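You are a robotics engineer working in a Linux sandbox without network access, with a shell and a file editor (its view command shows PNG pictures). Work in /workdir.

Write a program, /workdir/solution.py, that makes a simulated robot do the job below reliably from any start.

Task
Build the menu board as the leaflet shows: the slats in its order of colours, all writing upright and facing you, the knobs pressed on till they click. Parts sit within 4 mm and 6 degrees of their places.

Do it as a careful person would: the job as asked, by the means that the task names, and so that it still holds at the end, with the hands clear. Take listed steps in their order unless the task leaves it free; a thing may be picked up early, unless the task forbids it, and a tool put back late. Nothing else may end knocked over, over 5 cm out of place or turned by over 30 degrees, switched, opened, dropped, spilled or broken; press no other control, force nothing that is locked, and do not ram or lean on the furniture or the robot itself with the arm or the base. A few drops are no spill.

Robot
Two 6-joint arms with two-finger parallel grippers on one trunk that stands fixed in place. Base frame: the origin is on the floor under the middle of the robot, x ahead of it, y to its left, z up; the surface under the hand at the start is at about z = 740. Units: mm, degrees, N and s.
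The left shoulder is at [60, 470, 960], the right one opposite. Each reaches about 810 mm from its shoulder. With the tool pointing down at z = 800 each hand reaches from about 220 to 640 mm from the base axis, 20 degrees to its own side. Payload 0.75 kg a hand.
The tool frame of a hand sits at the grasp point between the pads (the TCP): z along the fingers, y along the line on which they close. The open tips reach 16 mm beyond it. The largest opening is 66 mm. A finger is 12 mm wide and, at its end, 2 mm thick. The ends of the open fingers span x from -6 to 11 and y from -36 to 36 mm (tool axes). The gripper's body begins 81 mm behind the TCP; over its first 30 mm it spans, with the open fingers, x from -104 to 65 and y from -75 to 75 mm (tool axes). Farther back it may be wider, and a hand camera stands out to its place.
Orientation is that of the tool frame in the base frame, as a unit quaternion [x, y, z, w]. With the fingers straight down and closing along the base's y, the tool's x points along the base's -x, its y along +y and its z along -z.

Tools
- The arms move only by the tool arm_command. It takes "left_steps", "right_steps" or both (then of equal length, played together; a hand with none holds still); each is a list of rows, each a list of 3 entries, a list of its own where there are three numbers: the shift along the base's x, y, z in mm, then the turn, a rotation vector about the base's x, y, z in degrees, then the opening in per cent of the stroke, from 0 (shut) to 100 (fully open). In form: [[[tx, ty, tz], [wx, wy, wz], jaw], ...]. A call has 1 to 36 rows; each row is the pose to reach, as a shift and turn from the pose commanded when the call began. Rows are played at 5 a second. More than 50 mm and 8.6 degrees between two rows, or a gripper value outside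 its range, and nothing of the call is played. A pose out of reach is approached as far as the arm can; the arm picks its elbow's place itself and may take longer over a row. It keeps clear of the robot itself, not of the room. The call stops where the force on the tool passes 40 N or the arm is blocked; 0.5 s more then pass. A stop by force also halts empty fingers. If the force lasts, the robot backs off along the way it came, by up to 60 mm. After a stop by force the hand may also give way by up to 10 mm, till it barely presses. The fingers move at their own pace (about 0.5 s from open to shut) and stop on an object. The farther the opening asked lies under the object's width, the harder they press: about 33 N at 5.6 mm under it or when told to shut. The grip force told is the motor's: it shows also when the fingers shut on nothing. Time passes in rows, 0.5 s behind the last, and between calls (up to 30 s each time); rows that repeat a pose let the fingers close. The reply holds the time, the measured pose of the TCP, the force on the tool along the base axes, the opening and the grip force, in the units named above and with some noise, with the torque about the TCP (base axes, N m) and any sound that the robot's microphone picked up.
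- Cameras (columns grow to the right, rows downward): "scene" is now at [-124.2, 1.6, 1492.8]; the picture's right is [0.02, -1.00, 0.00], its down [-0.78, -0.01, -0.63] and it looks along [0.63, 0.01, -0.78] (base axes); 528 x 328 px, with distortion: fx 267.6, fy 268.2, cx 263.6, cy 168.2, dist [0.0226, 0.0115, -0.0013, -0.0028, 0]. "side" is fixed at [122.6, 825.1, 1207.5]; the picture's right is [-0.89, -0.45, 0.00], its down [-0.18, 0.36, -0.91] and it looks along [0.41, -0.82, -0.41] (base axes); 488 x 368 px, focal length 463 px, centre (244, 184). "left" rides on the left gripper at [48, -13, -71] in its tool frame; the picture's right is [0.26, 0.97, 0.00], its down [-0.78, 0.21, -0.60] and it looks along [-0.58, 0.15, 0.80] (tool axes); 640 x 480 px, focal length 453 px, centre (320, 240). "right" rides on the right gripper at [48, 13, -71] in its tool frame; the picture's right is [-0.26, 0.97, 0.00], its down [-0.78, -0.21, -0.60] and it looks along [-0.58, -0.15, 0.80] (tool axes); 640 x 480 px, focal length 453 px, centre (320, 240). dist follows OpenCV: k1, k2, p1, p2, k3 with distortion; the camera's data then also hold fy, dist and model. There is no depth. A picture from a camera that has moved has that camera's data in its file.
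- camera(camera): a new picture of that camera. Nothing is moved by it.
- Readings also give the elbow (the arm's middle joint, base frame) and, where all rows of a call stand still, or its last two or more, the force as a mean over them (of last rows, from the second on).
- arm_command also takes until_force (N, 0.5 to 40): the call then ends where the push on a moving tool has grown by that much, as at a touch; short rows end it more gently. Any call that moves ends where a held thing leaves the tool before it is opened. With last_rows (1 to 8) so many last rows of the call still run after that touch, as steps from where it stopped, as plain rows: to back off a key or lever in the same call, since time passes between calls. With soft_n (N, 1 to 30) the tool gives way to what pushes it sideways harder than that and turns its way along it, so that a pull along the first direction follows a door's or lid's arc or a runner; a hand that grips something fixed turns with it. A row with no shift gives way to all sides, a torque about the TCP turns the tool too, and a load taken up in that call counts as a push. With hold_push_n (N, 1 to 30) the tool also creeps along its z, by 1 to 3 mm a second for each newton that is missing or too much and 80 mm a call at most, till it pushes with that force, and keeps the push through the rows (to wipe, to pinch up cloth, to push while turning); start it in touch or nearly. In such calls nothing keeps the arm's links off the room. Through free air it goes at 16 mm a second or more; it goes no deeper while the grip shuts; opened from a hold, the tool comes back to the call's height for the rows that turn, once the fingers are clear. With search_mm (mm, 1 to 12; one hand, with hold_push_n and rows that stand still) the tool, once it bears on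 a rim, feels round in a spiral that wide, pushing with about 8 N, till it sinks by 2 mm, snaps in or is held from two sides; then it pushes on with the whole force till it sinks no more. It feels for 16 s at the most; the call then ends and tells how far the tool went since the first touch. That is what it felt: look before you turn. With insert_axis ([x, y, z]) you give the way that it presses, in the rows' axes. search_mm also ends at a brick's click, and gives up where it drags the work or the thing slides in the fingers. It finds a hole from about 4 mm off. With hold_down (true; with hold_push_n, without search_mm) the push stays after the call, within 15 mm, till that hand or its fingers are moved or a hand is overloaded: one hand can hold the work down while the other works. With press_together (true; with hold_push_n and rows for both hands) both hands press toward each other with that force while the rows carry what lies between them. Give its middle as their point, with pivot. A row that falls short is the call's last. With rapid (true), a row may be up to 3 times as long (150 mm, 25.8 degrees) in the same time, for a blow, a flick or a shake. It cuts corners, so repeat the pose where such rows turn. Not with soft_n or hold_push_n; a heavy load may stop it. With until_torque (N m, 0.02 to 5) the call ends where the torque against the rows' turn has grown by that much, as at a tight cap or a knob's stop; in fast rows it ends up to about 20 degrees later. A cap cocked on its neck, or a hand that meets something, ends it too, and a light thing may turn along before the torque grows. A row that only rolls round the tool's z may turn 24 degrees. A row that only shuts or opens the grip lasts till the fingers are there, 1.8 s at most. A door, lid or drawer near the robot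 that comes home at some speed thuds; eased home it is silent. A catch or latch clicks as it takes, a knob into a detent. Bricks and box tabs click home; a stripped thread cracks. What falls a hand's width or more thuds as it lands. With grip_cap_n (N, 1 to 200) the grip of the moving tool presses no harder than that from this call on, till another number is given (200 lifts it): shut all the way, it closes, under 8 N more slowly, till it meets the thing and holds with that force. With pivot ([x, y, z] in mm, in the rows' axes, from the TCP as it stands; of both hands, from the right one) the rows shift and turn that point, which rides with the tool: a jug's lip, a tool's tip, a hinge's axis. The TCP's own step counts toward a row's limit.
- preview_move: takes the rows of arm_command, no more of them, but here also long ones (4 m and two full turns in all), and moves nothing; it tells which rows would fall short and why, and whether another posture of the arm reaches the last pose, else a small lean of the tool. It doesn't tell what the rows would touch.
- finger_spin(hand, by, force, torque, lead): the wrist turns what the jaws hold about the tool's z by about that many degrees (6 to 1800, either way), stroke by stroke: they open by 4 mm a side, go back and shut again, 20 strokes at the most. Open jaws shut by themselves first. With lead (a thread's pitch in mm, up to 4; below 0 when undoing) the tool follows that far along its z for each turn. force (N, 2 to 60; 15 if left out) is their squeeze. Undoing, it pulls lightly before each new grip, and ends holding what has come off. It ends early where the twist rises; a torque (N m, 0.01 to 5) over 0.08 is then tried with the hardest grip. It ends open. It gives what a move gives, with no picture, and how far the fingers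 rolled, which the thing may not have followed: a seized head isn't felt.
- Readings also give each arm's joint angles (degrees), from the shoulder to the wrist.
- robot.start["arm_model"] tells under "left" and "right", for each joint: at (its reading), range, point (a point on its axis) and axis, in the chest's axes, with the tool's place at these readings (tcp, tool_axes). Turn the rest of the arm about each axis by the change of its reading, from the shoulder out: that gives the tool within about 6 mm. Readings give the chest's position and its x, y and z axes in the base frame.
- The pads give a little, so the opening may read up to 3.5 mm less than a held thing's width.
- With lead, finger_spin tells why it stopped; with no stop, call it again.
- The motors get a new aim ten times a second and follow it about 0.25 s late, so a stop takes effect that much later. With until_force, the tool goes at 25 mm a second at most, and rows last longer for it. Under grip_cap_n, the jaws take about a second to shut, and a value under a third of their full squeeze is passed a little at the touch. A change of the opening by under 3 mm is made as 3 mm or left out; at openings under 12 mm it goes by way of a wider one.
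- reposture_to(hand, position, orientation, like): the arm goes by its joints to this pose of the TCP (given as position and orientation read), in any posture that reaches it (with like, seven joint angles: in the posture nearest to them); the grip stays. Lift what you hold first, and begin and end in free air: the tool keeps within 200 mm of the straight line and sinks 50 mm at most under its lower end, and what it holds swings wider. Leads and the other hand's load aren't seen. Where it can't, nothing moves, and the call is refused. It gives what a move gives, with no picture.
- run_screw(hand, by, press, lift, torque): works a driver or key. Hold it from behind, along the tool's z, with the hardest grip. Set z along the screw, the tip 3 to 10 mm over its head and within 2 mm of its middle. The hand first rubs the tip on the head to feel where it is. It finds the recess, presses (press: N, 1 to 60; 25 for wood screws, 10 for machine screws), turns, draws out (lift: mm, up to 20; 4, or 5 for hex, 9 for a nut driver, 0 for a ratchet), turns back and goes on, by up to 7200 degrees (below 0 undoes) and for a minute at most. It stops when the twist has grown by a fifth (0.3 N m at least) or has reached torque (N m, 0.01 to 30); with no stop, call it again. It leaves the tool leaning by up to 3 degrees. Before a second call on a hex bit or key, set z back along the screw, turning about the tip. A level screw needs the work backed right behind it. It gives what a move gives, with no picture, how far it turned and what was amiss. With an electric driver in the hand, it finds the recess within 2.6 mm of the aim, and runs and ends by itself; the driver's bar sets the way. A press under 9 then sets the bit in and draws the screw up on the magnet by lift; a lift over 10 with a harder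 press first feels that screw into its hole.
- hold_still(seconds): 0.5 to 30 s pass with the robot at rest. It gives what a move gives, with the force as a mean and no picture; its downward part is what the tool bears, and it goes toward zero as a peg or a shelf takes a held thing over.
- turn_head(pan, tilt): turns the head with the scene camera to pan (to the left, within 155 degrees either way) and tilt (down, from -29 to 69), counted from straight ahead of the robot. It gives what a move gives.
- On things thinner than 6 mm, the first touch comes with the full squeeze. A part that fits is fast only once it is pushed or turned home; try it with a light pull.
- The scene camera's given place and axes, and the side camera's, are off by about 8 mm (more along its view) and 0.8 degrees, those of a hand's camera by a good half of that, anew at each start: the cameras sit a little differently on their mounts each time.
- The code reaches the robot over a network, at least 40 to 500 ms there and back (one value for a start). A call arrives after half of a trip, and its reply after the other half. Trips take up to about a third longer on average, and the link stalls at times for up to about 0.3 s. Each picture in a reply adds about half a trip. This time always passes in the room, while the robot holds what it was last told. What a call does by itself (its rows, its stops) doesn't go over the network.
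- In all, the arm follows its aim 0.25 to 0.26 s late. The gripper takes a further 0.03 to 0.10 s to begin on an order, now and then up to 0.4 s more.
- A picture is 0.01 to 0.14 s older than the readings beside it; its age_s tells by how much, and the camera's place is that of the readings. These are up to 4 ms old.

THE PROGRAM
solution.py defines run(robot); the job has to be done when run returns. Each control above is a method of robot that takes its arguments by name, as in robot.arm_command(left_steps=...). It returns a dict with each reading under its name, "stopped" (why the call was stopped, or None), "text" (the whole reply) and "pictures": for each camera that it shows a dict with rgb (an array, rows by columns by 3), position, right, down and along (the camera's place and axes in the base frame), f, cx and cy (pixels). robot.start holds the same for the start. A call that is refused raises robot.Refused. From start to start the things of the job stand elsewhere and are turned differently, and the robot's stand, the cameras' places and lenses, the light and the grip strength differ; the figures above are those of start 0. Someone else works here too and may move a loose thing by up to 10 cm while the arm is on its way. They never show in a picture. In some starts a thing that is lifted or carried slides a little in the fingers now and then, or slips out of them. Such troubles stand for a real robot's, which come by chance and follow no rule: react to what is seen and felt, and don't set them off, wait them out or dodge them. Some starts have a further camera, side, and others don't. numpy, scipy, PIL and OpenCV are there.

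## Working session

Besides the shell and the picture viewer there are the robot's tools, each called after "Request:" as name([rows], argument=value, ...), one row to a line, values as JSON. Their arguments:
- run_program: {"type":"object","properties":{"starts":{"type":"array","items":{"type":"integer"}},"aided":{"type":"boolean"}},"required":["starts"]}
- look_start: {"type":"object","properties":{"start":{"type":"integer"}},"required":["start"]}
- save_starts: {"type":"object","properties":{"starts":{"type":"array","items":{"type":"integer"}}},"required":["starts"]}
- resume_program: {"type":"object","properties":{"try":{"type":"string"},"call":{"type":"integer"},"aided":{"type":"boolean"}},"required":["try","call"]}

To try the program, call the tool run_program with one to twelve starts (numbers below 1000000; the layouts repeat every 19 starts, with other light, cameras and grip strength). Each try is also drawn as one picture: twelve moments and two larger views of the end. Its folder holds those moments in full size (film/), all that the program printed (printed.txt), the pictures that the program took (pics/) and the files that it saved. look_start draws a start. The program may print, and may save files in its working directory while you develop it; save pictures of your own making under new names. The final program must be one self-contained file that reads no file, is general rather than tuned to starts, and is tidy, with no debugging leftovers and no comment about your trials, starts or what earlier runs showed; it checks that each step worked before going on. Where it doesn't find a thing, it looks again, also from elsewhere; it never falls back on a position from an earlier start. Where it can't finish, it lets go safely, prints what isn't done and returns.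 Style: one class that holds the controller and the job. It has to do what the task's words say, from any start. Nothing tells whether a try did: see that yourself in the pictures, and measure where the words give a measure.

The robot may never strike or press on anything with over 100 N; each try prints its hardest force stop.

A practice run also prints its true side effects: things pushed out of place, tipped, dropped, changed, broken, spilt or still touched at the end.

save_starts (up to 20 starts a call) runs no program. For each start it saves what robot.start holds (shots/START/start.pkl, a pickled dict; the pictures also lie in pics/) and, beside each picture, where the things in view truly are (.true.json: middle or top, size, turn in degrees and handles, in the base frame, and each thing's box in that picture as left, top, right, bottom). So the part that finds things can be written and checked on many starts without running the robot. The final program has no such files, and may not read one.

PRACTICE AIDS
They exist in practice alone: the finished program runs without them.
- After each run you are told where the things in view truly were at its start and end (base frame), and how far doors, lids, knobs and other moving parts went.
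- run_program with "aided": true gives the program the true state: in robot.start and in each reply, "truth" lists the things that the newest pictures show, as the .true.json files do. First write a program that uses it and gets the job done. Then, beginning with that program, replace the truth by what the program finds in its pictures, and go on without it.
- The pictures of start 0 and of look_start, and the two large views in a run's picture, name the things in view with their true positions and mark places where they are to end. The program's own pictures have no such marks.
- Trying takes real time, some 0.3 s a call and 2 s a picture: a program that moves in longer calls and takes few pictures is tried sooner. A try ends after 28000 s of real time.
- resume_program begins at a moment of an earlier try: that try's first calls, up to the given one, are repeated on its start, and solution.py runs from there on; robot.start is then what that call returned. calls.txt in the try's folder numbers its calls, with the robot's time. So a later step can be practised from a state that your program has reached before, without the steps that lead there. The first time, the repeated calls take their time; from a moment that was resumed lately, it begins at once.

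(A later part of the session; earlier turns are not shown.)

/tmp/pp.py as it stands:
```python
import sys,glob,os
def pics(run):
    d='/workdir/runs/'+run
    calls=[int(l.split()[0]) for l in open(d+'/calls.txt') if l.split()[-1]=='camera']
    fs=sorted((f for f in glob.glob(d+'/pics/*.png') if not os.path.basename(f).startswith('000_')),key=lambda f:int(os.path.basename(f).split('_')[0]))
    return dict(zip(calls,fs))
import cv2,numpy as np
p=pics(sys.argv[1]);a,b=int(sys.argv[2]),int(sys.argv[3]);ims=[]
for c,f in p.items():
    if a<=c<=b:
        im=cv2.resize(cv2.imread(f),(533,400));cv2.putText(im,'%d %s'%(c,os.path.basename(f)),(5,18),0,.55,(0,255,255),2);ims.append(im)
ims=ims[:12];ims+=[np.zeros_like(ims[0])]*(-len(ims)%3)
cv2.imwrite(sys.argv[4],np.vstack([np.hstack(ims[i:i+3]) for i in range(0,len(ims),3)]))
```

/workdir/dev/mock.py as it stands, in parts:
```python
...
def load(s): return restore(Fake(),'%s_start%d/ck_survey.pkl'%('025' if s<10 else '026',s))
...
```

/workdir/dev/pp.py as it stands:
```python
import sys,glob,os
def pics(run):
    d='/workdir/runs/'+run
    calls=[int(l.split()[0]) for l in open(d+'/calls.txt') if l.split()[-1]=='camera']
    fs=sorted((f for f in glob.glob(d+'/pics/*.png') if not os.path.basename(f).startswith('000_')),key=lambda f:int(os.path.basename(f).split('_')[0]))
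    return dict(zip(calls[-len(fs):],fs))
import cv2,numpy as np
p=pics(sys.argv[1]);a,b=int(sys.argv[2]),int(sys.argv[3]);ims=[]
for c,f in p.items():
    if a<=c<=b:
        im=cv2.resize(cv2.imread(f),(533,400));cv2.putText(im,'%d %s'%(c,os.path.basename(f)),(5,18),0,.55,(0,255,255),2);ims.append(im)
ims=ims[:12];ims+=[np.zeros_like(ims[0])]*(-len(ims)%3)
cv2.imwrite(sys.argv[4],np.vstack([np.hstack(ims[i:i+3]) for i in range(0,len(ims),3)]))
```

View /workdir/dev/a.png

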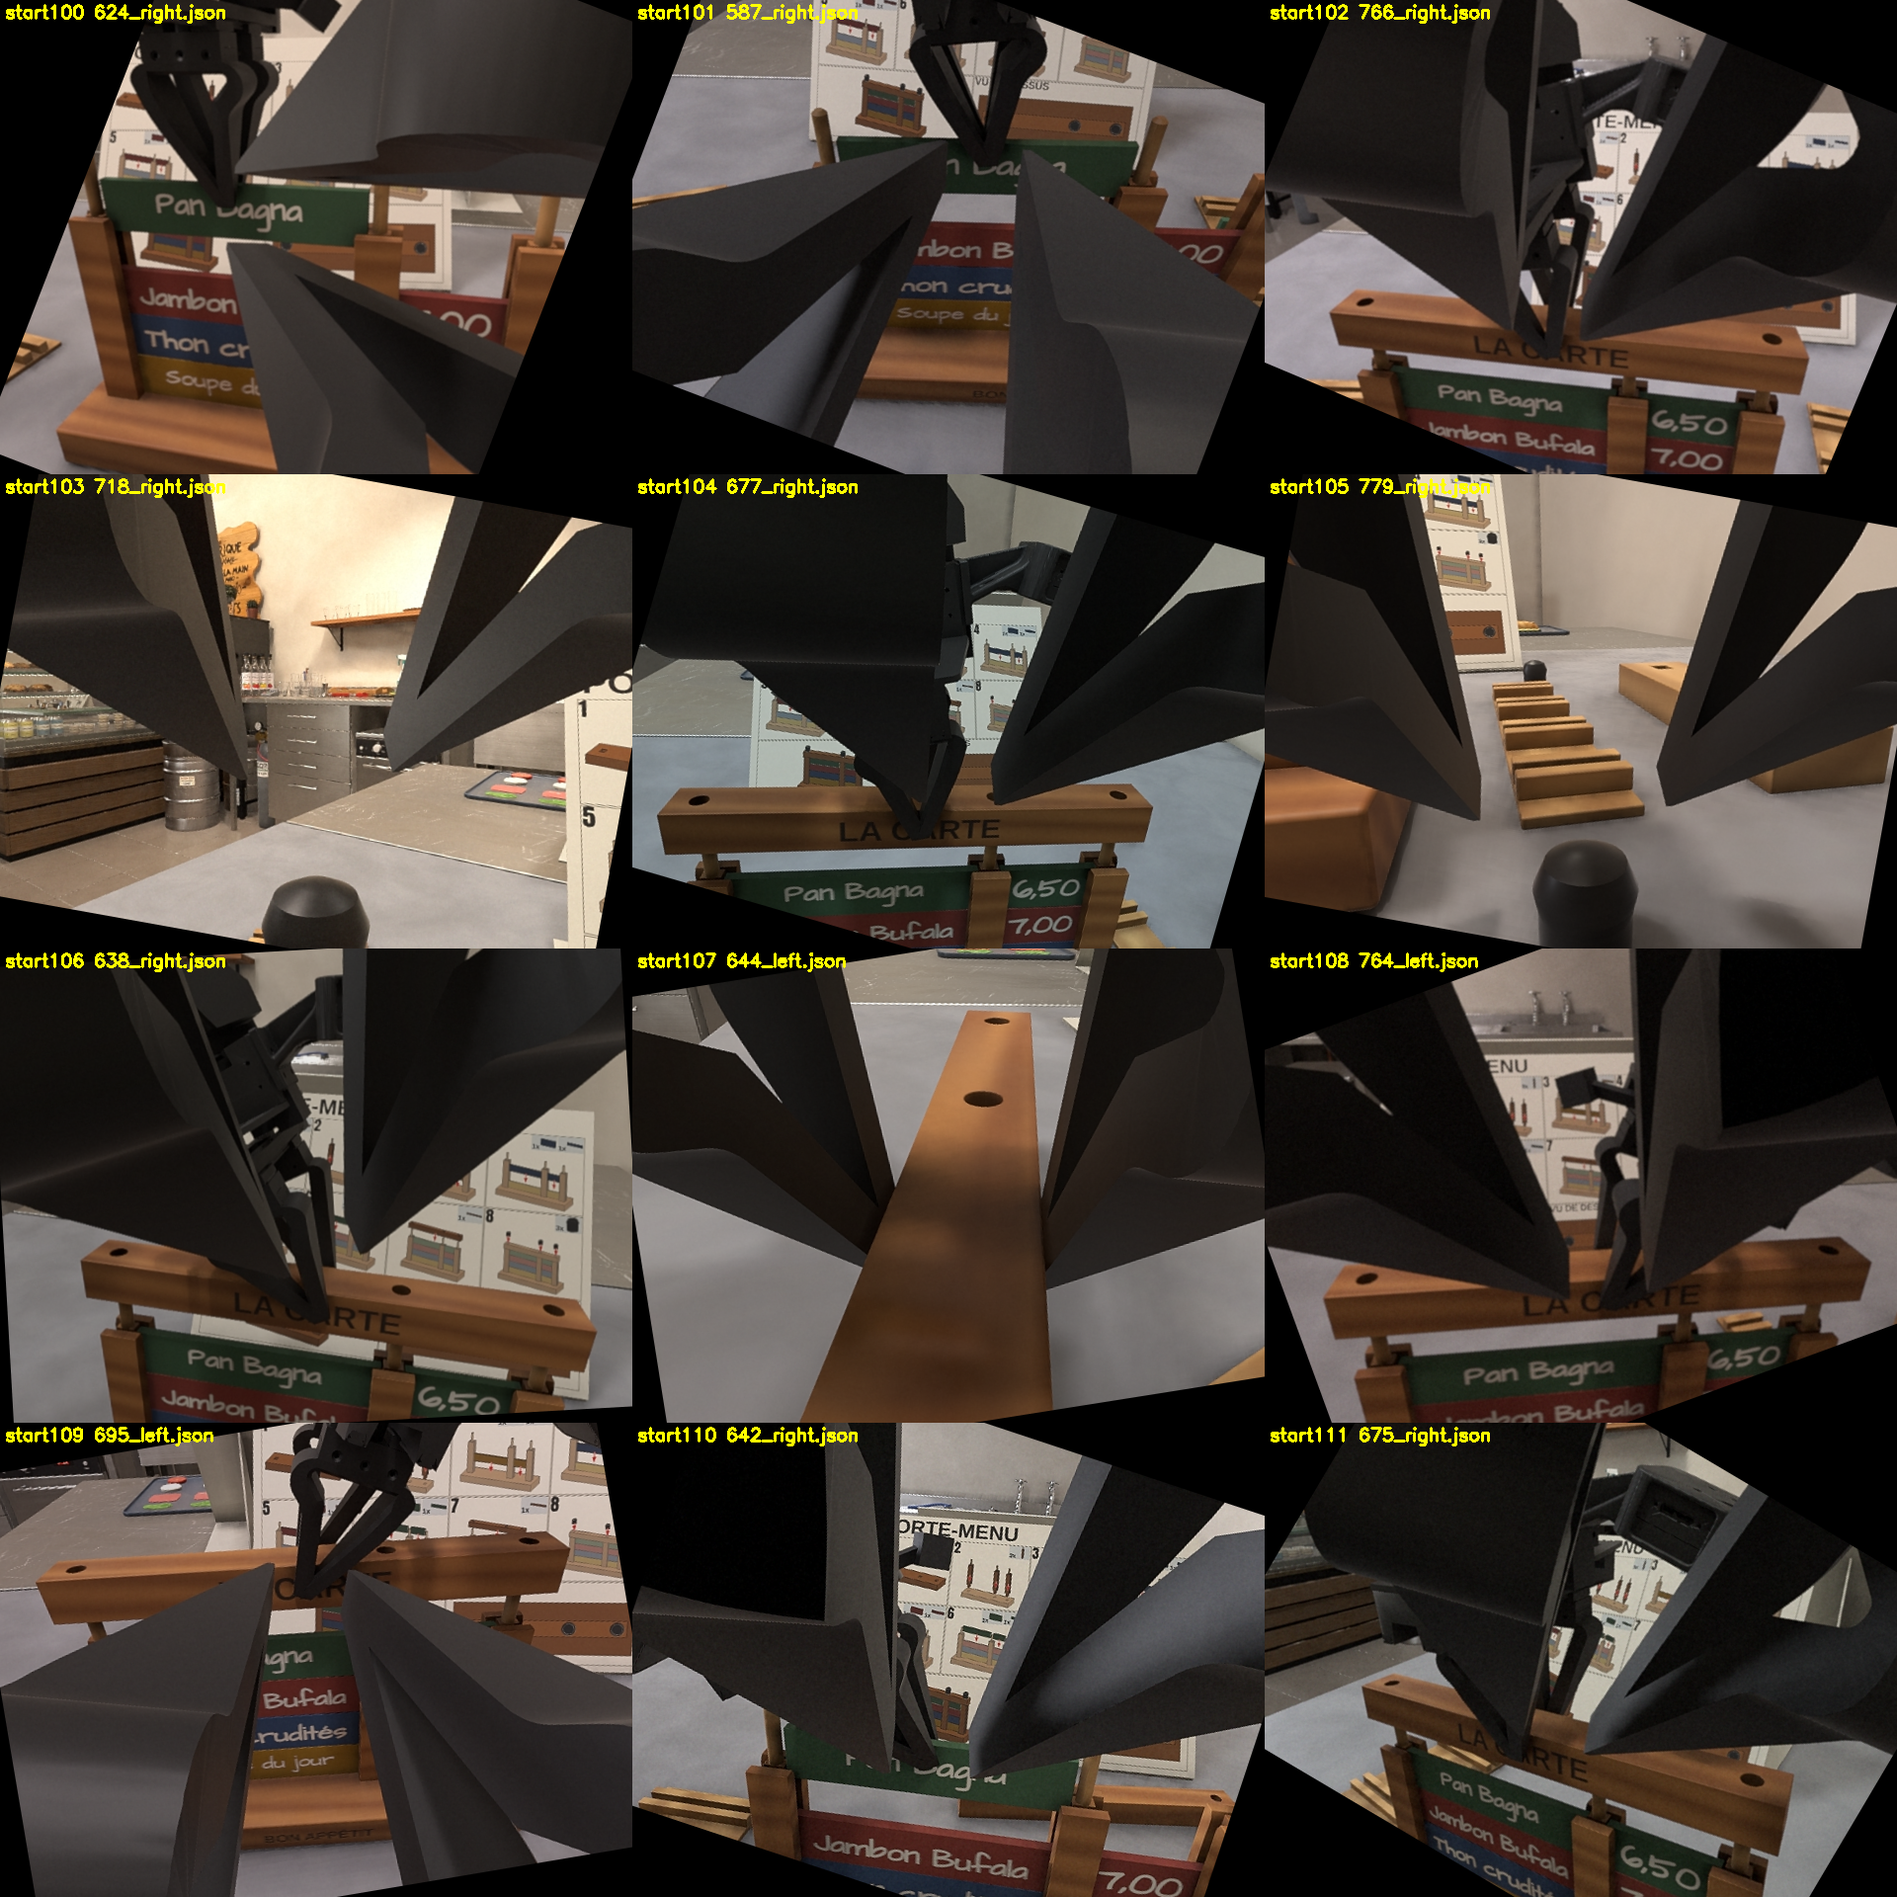

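```bash
cd /workdir && cat > dev/fronts2.py <<'E'
import glob,json,sys,cv2,numpy as np,os
ims=[]
for n,foot in ((103,(418,22)),(105,(383,0)),(106,(448,17)),(107,(348,-40))):
    d='runs/059_start%d'%n
    fs=sorted(glob.glob(d+'/pics/*_left.json')+glob.glob(d+'/pics/*_right.json'),key=lambda f:int(os.path.basename(f).split('_')[0]))
    c=[]
    for i,f in enumerate(fs):
        j=json.load(open(f));a=np.array(j['along']);to=np.array([*foot,850])-j['position'];r=np.linalg.norm(to)
        if i>len(fs)*.45 and to[0]/r>.6 and a@to/r>.85: c.append((f,j))
    for f,j in [c[k] for k in (len(c)//3,2*len(c)//3,-1)]:
        im=cv2.imread(f[:-5]+'.png');ang=np.degrees(np.arctan2(j['right'][2],-j['down'][2]))
        im=cv2.warpAffine(im,cv2.getRotationMatrix2D((320,240),ang,1),(640,480))
        cv2.putText(im,d[-8:]+' '+os.path.basename(f),(5,18),0,.6,(0,255,255),2);ims.append(im)
cv2.imwrite('dev/a.png',np.vstack([np.hstack(ims[i:i+3]) for i in range(0,len(ims),3)]))
E
python3 dev/fronts2.py; python3 dev/pp.py 059_start105 405 450 dev/b.png; python3 dev/pp.py 059_start106 218 262 dev/c.png
```

```text
(no output)
```

View /workdir/dev/a.png

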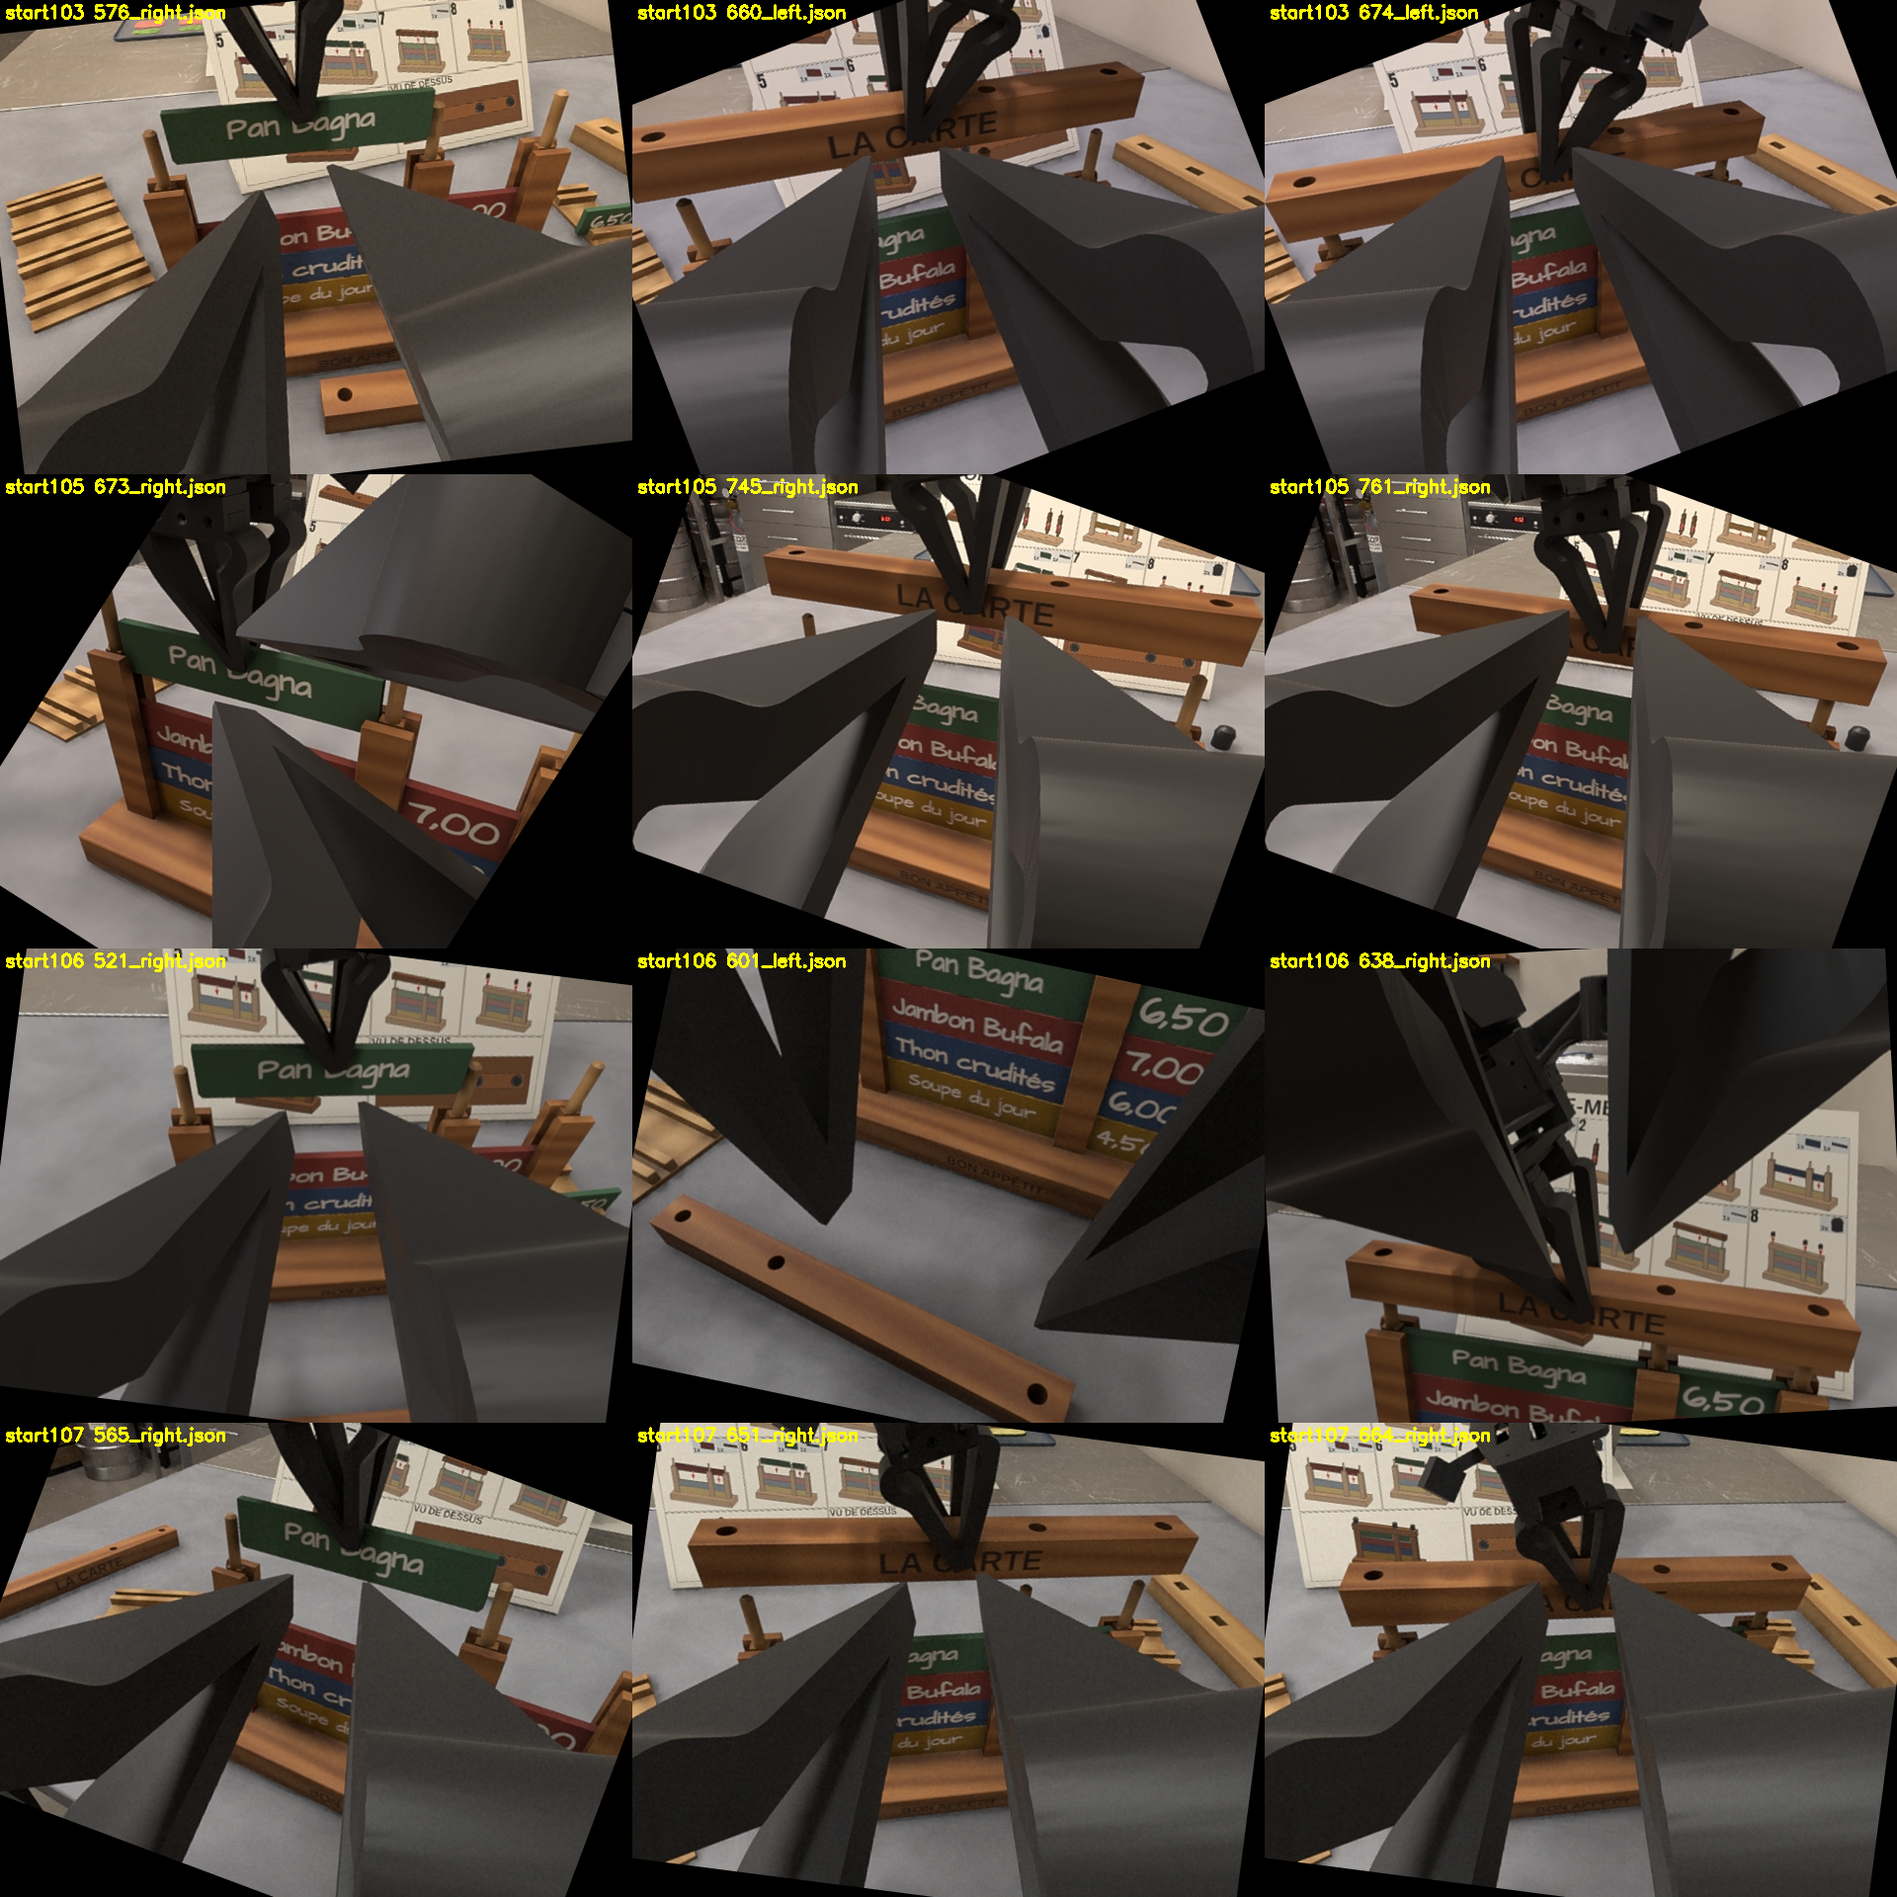

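View /workdir/dev/b.png

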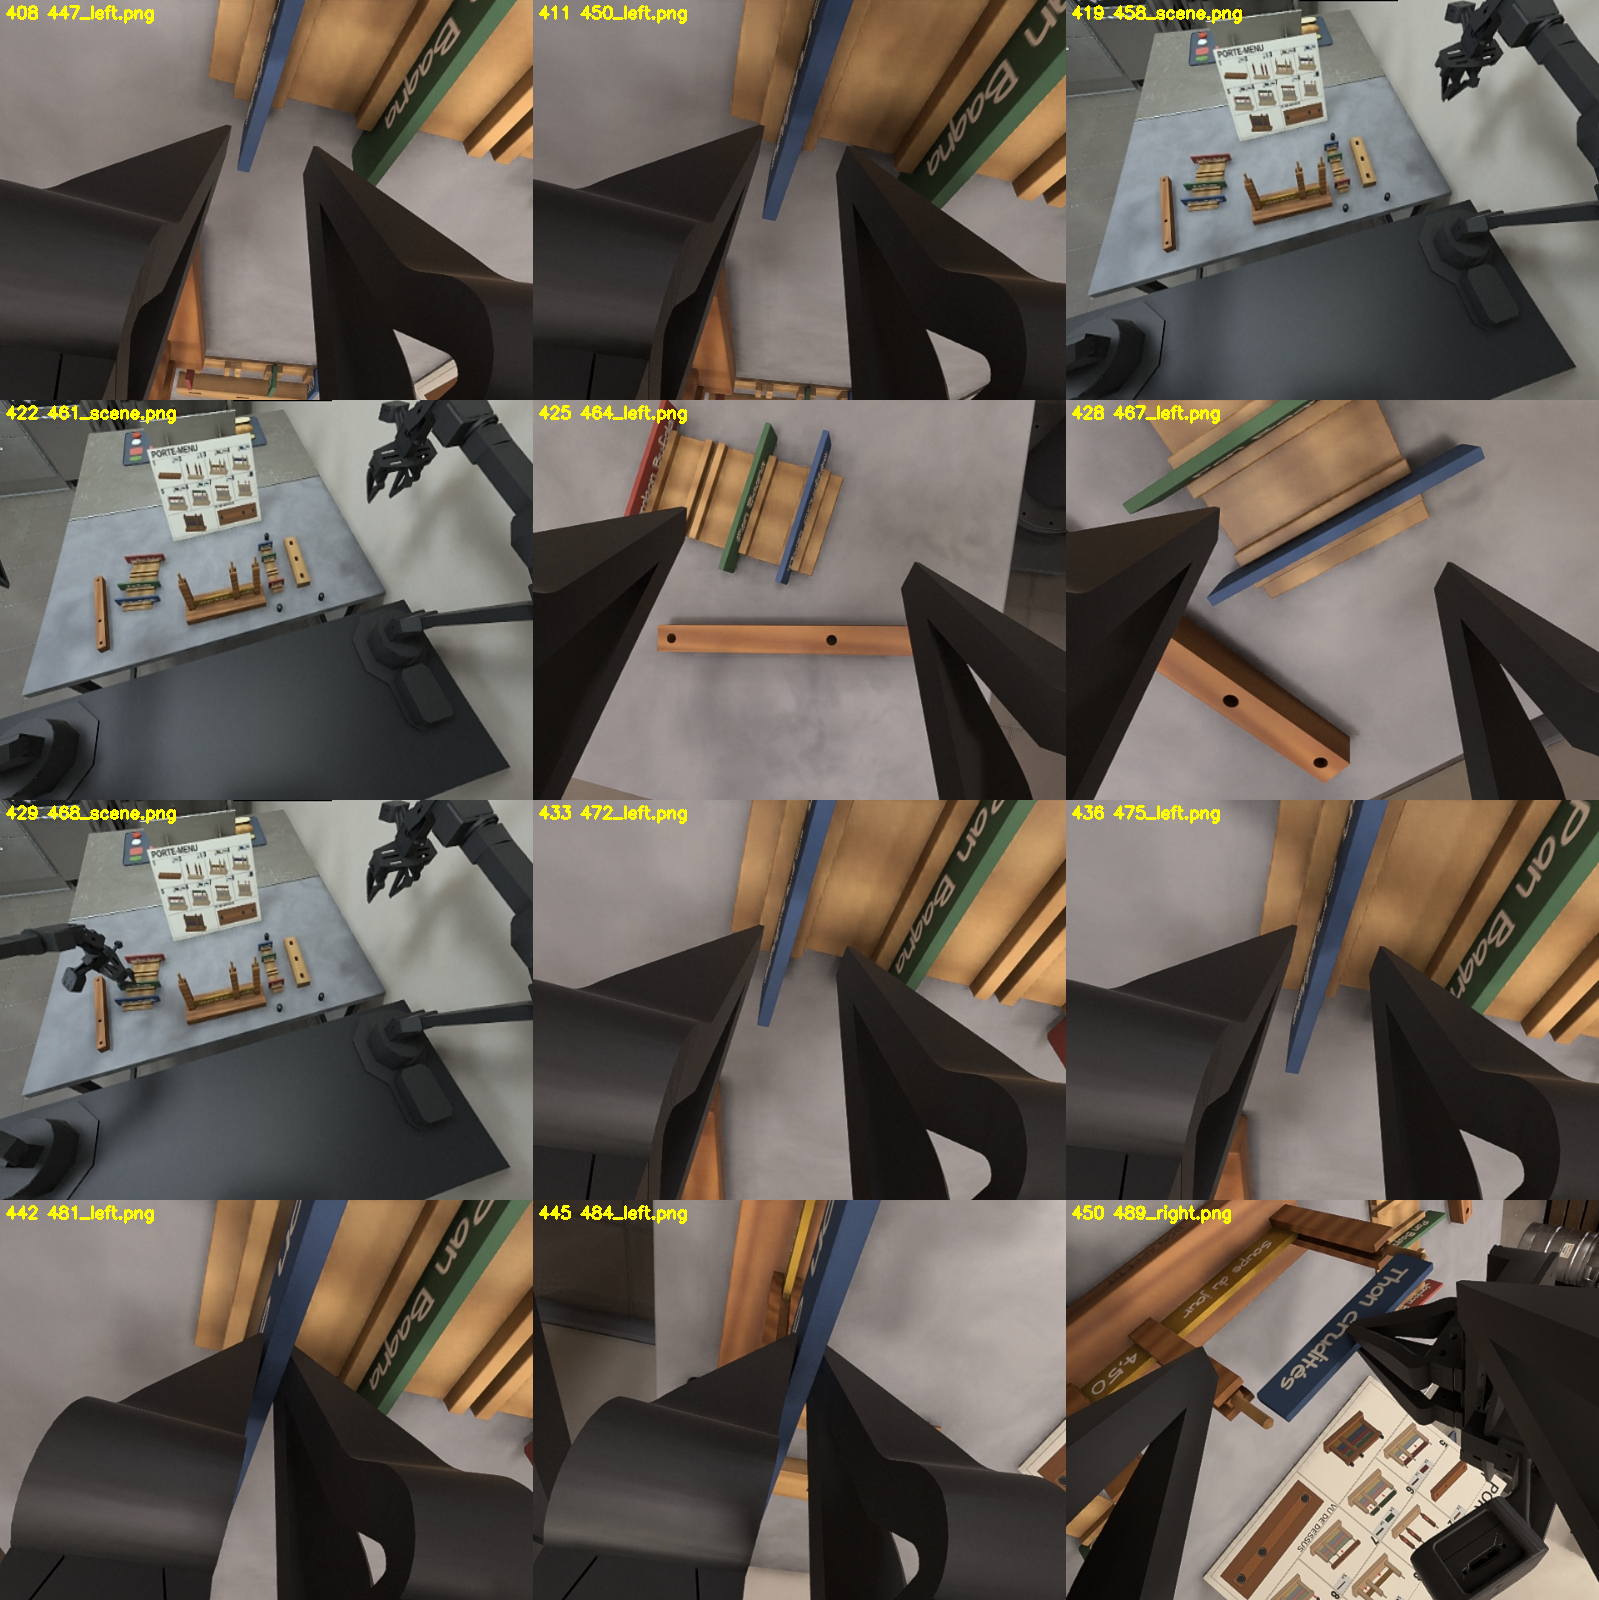

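View /workdir/dev/c.png

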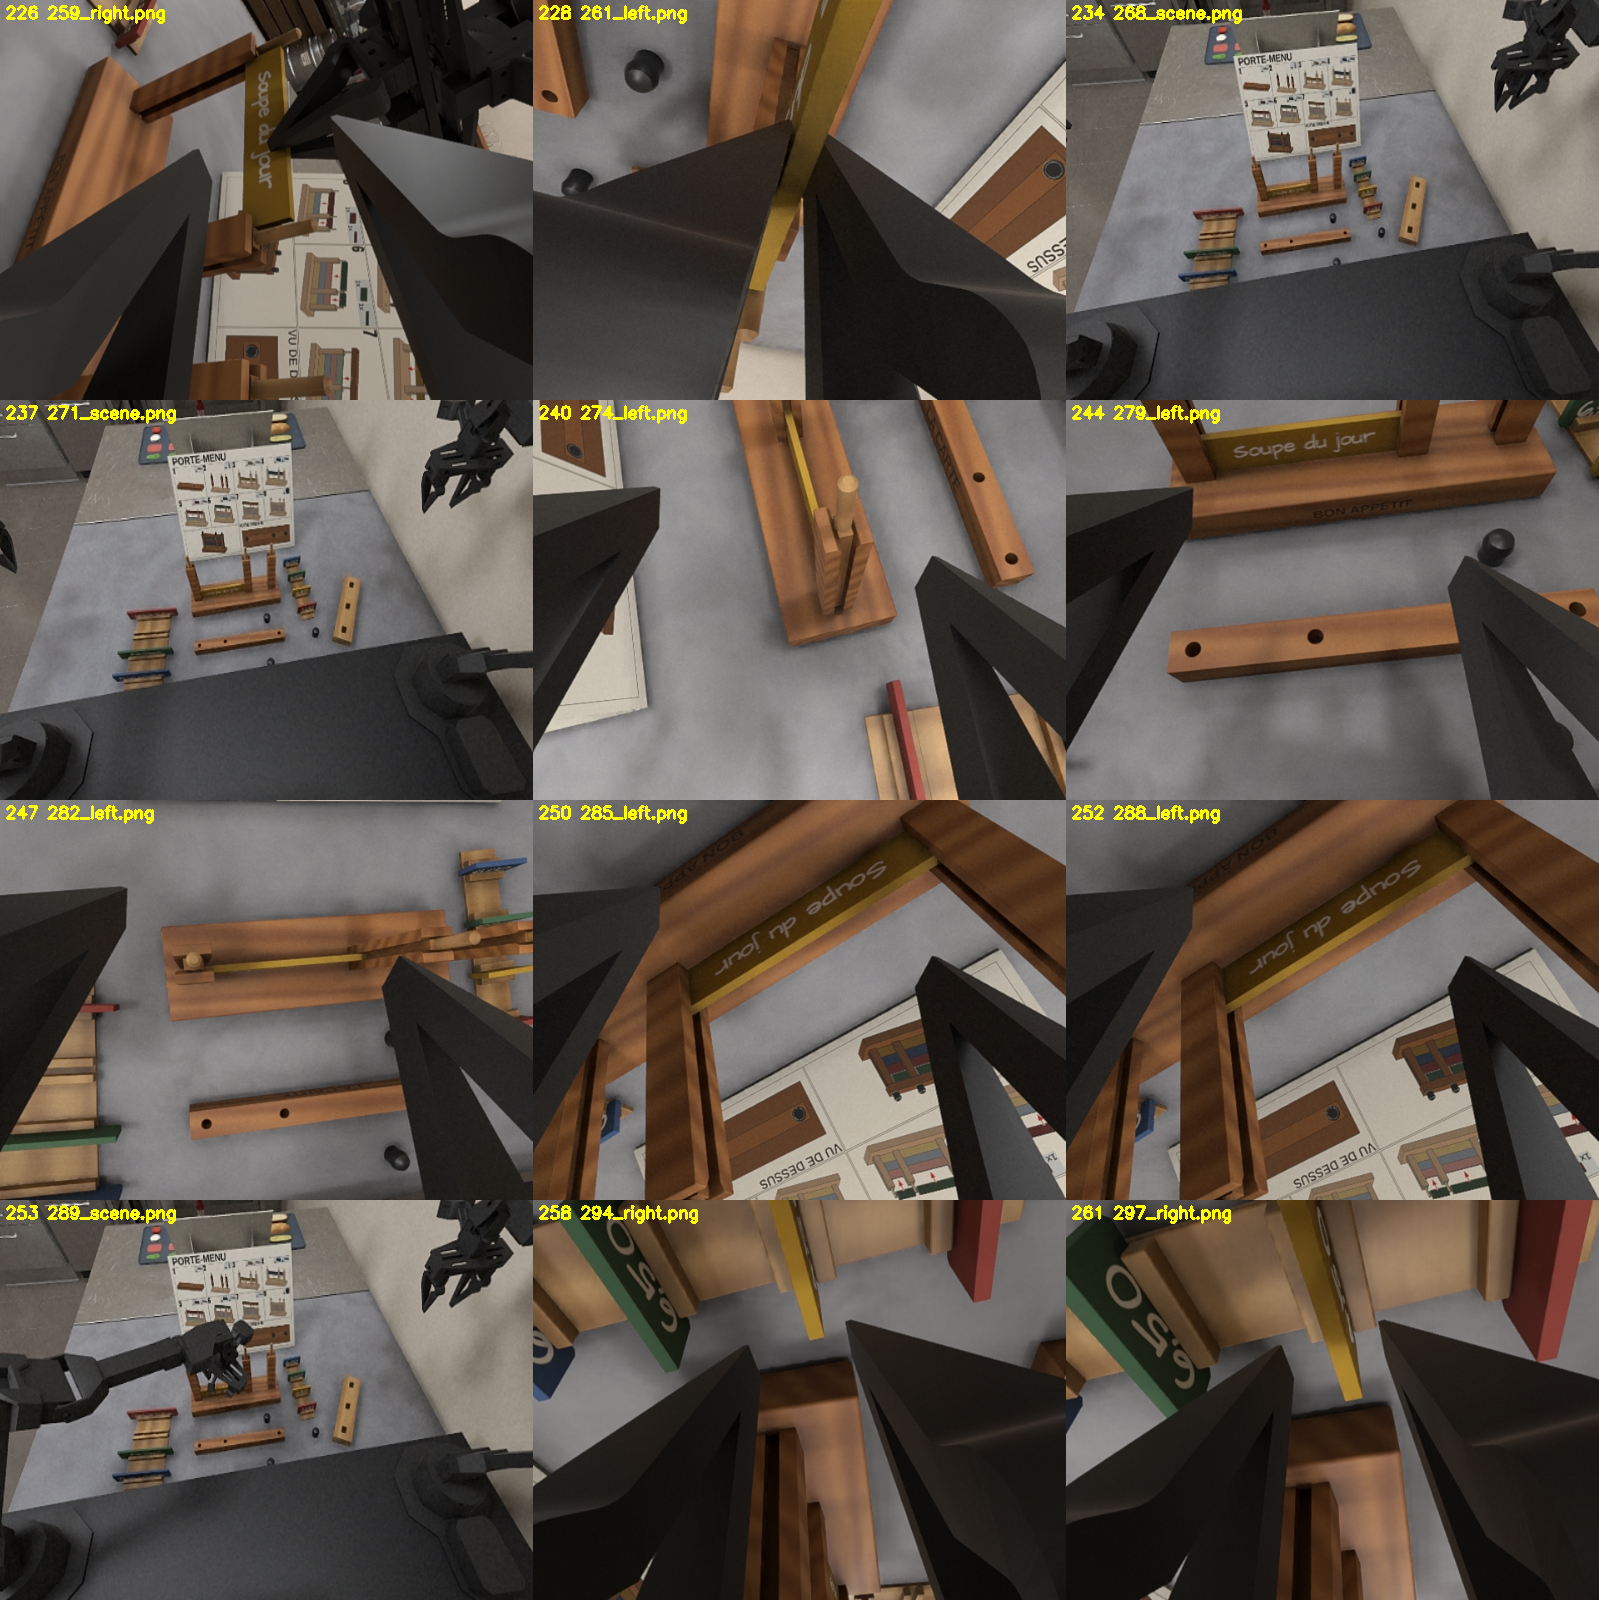

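```bash
cd /workdir && cat > /tmp/s.py <<'E'
import sys,cv2,numpy as np,os
sys.argv=['','059_start100','0','0','/dev/null']
exec(open('dev/pp.py').read().split('import cv2')[0])
ims=[]
for n,c in((100,126),(102,159),(108,124),(106,544)):
    p=pics('059_start%d'%n);before=[k for k in p if k<c];after=[k for k in p if k>c and 'scene' in p[k]][0]
    for k in ([k for k in before if 'scene' in p[k]][-1],before[-1],after):
        im=cv2.resize(cv2.imread(p[k]),(600,420));cv2.putText(im,'%d call %d %s'%(n,k,os.path.basename(p[k])),(5,18),0,.55,(0,255,255),2);ims.append(im)
cv2.imwrite('dev/a.png',np.vstack([np.hstack(ims[i:i+3]) for i in range(0,len(ims),3)]))
E
python3 /tmp/s.py; cmp solution.py runs/059_start111/solution.py && echo same; grep -n "open(\|pickle\|truth\|imwrite\|^class \|^def run\|start [0-9]\|trial run\|earlier run" solution.py; grep -n "#" solution.py | grep -v "# ----" | cut -c1-10,60-220; tail -30 solution.py
```

```text
same
34:class Record(SimpleNamespace):
39:class Failed(Exception):
575:class MenuBoard:
2046:def run(robot):
26:PADS, Tiddle of the pads and of the fingertips in the tool frame
28:HOVER =from how high a hand comes down on a thing
30:BANDS =(-228, -197, 3)] for z in (-8.2, 0.8, 9.8, 18.8)]  # the slats in the leaflet's last drawing
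31:RIM = {1, "knob": 181}  # where a part first meets its seat, over the foot's middle
215:    if the camera would look along the knob, whose flank then mirrors the table
220:       * DEG) > 22 * DEG).all(1)  # no hole in the camera's view
222:    ifep as its underside
528:SWEEP that the gripper goes per radian of each joint
763:       count) & ~slid  # a thing moved along itself still fits with its long edges
1012:     ers_of(thing.solids))[:, 0].min() for thing in self.things)  # the table reaches at least this near
1063:     in self.things for post in self.posts)  # then it keeps above the tallest part
1065:     n(1) - self.WALL - 80)  # the upper arm is crooked
1242:      the goal; on the table it is judged that much higher up
1245:     flat else (0,), Y)  # from a slat held by its edges, the hand backs off level
1257:     se np.inf)  # held far from its middle, a slat tips when it is let go
1305:     (view, self.group(thing.parent or thing), self.x).owner) > 25:  # a leaning hand sees it late
1399:      is self.foot  # with one end on a post, such a part just turns in the fingers
1460:     f.slats  # it would seesaw on the lower finger, or be drawn out of a groove by it
1780:     ):  # a skewed pinch only serves to get at a foot that lies far off
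        self.review()

    def attempt(self, step, *arguments):
        """Runs a step, and tells whether it worked."""
        try:
            step(*arguments)
        except (Failed, ValueError, LookupError, self.robot.Refused) as trouble:
            print("Trouble:", trouble)
            self.setbacks += 1
            return False
        return True

    def build(self):
        """Works through the job, leaves the hands empty and clear, and says how far it got."""
        worked = True
        for _ in range(85):
            if len(self.pressed) < len(HOLES) and self.setbacks < 8:
                worked = (worked or self.attempt(self.recover)) and self.attempt(self.advance)
        for hand in self.hands:
            if hand.load and not self.attempt(self.put_back, hand) and hand.load:
                self.attempt(self.set_down, hand)
            if not self.attempt(self.park, hand) and self.attempt(self.back_off, hand):
                self.attempt(self.park, hand)
        missing = collections.Counter(part.kind for part in self.parts if part not in self.fitted)
        undone = [f"{count} x {kind} not fitted" for kind, count in missing.items()] + ["a knob has not clicked"] * list(self.pressed.values()).count(False)
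        print("Not done: " + "; ".join(undone) if undone else "The menu board is built.")


def run(robot):
    MenuBoard(robot).build()
```

View /workdir/dev/a.png

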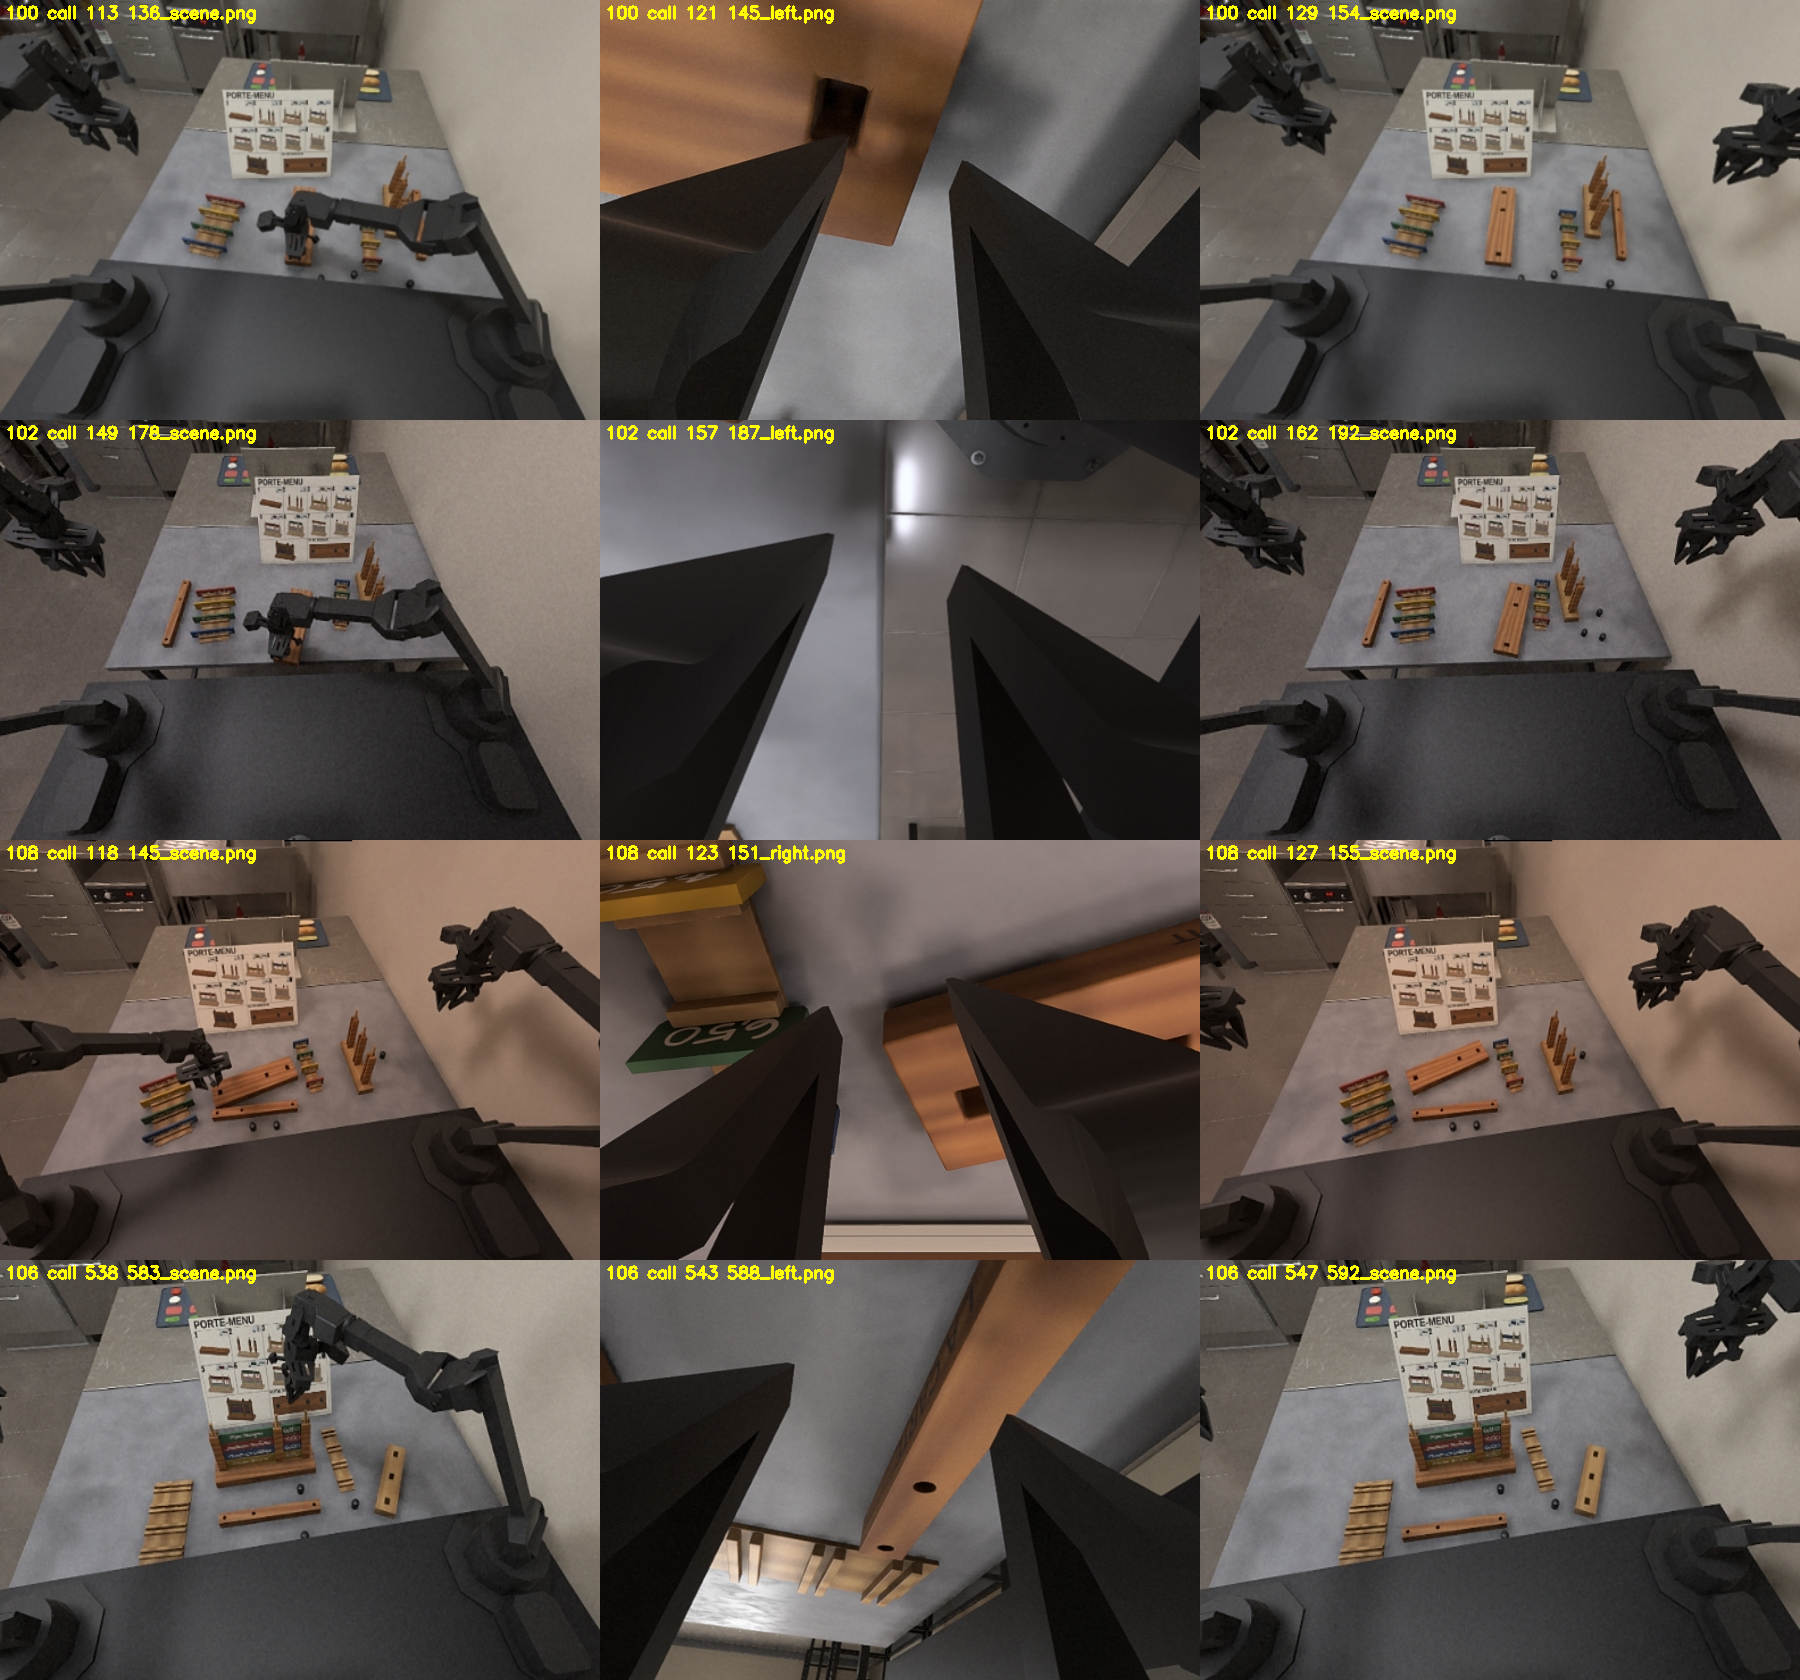

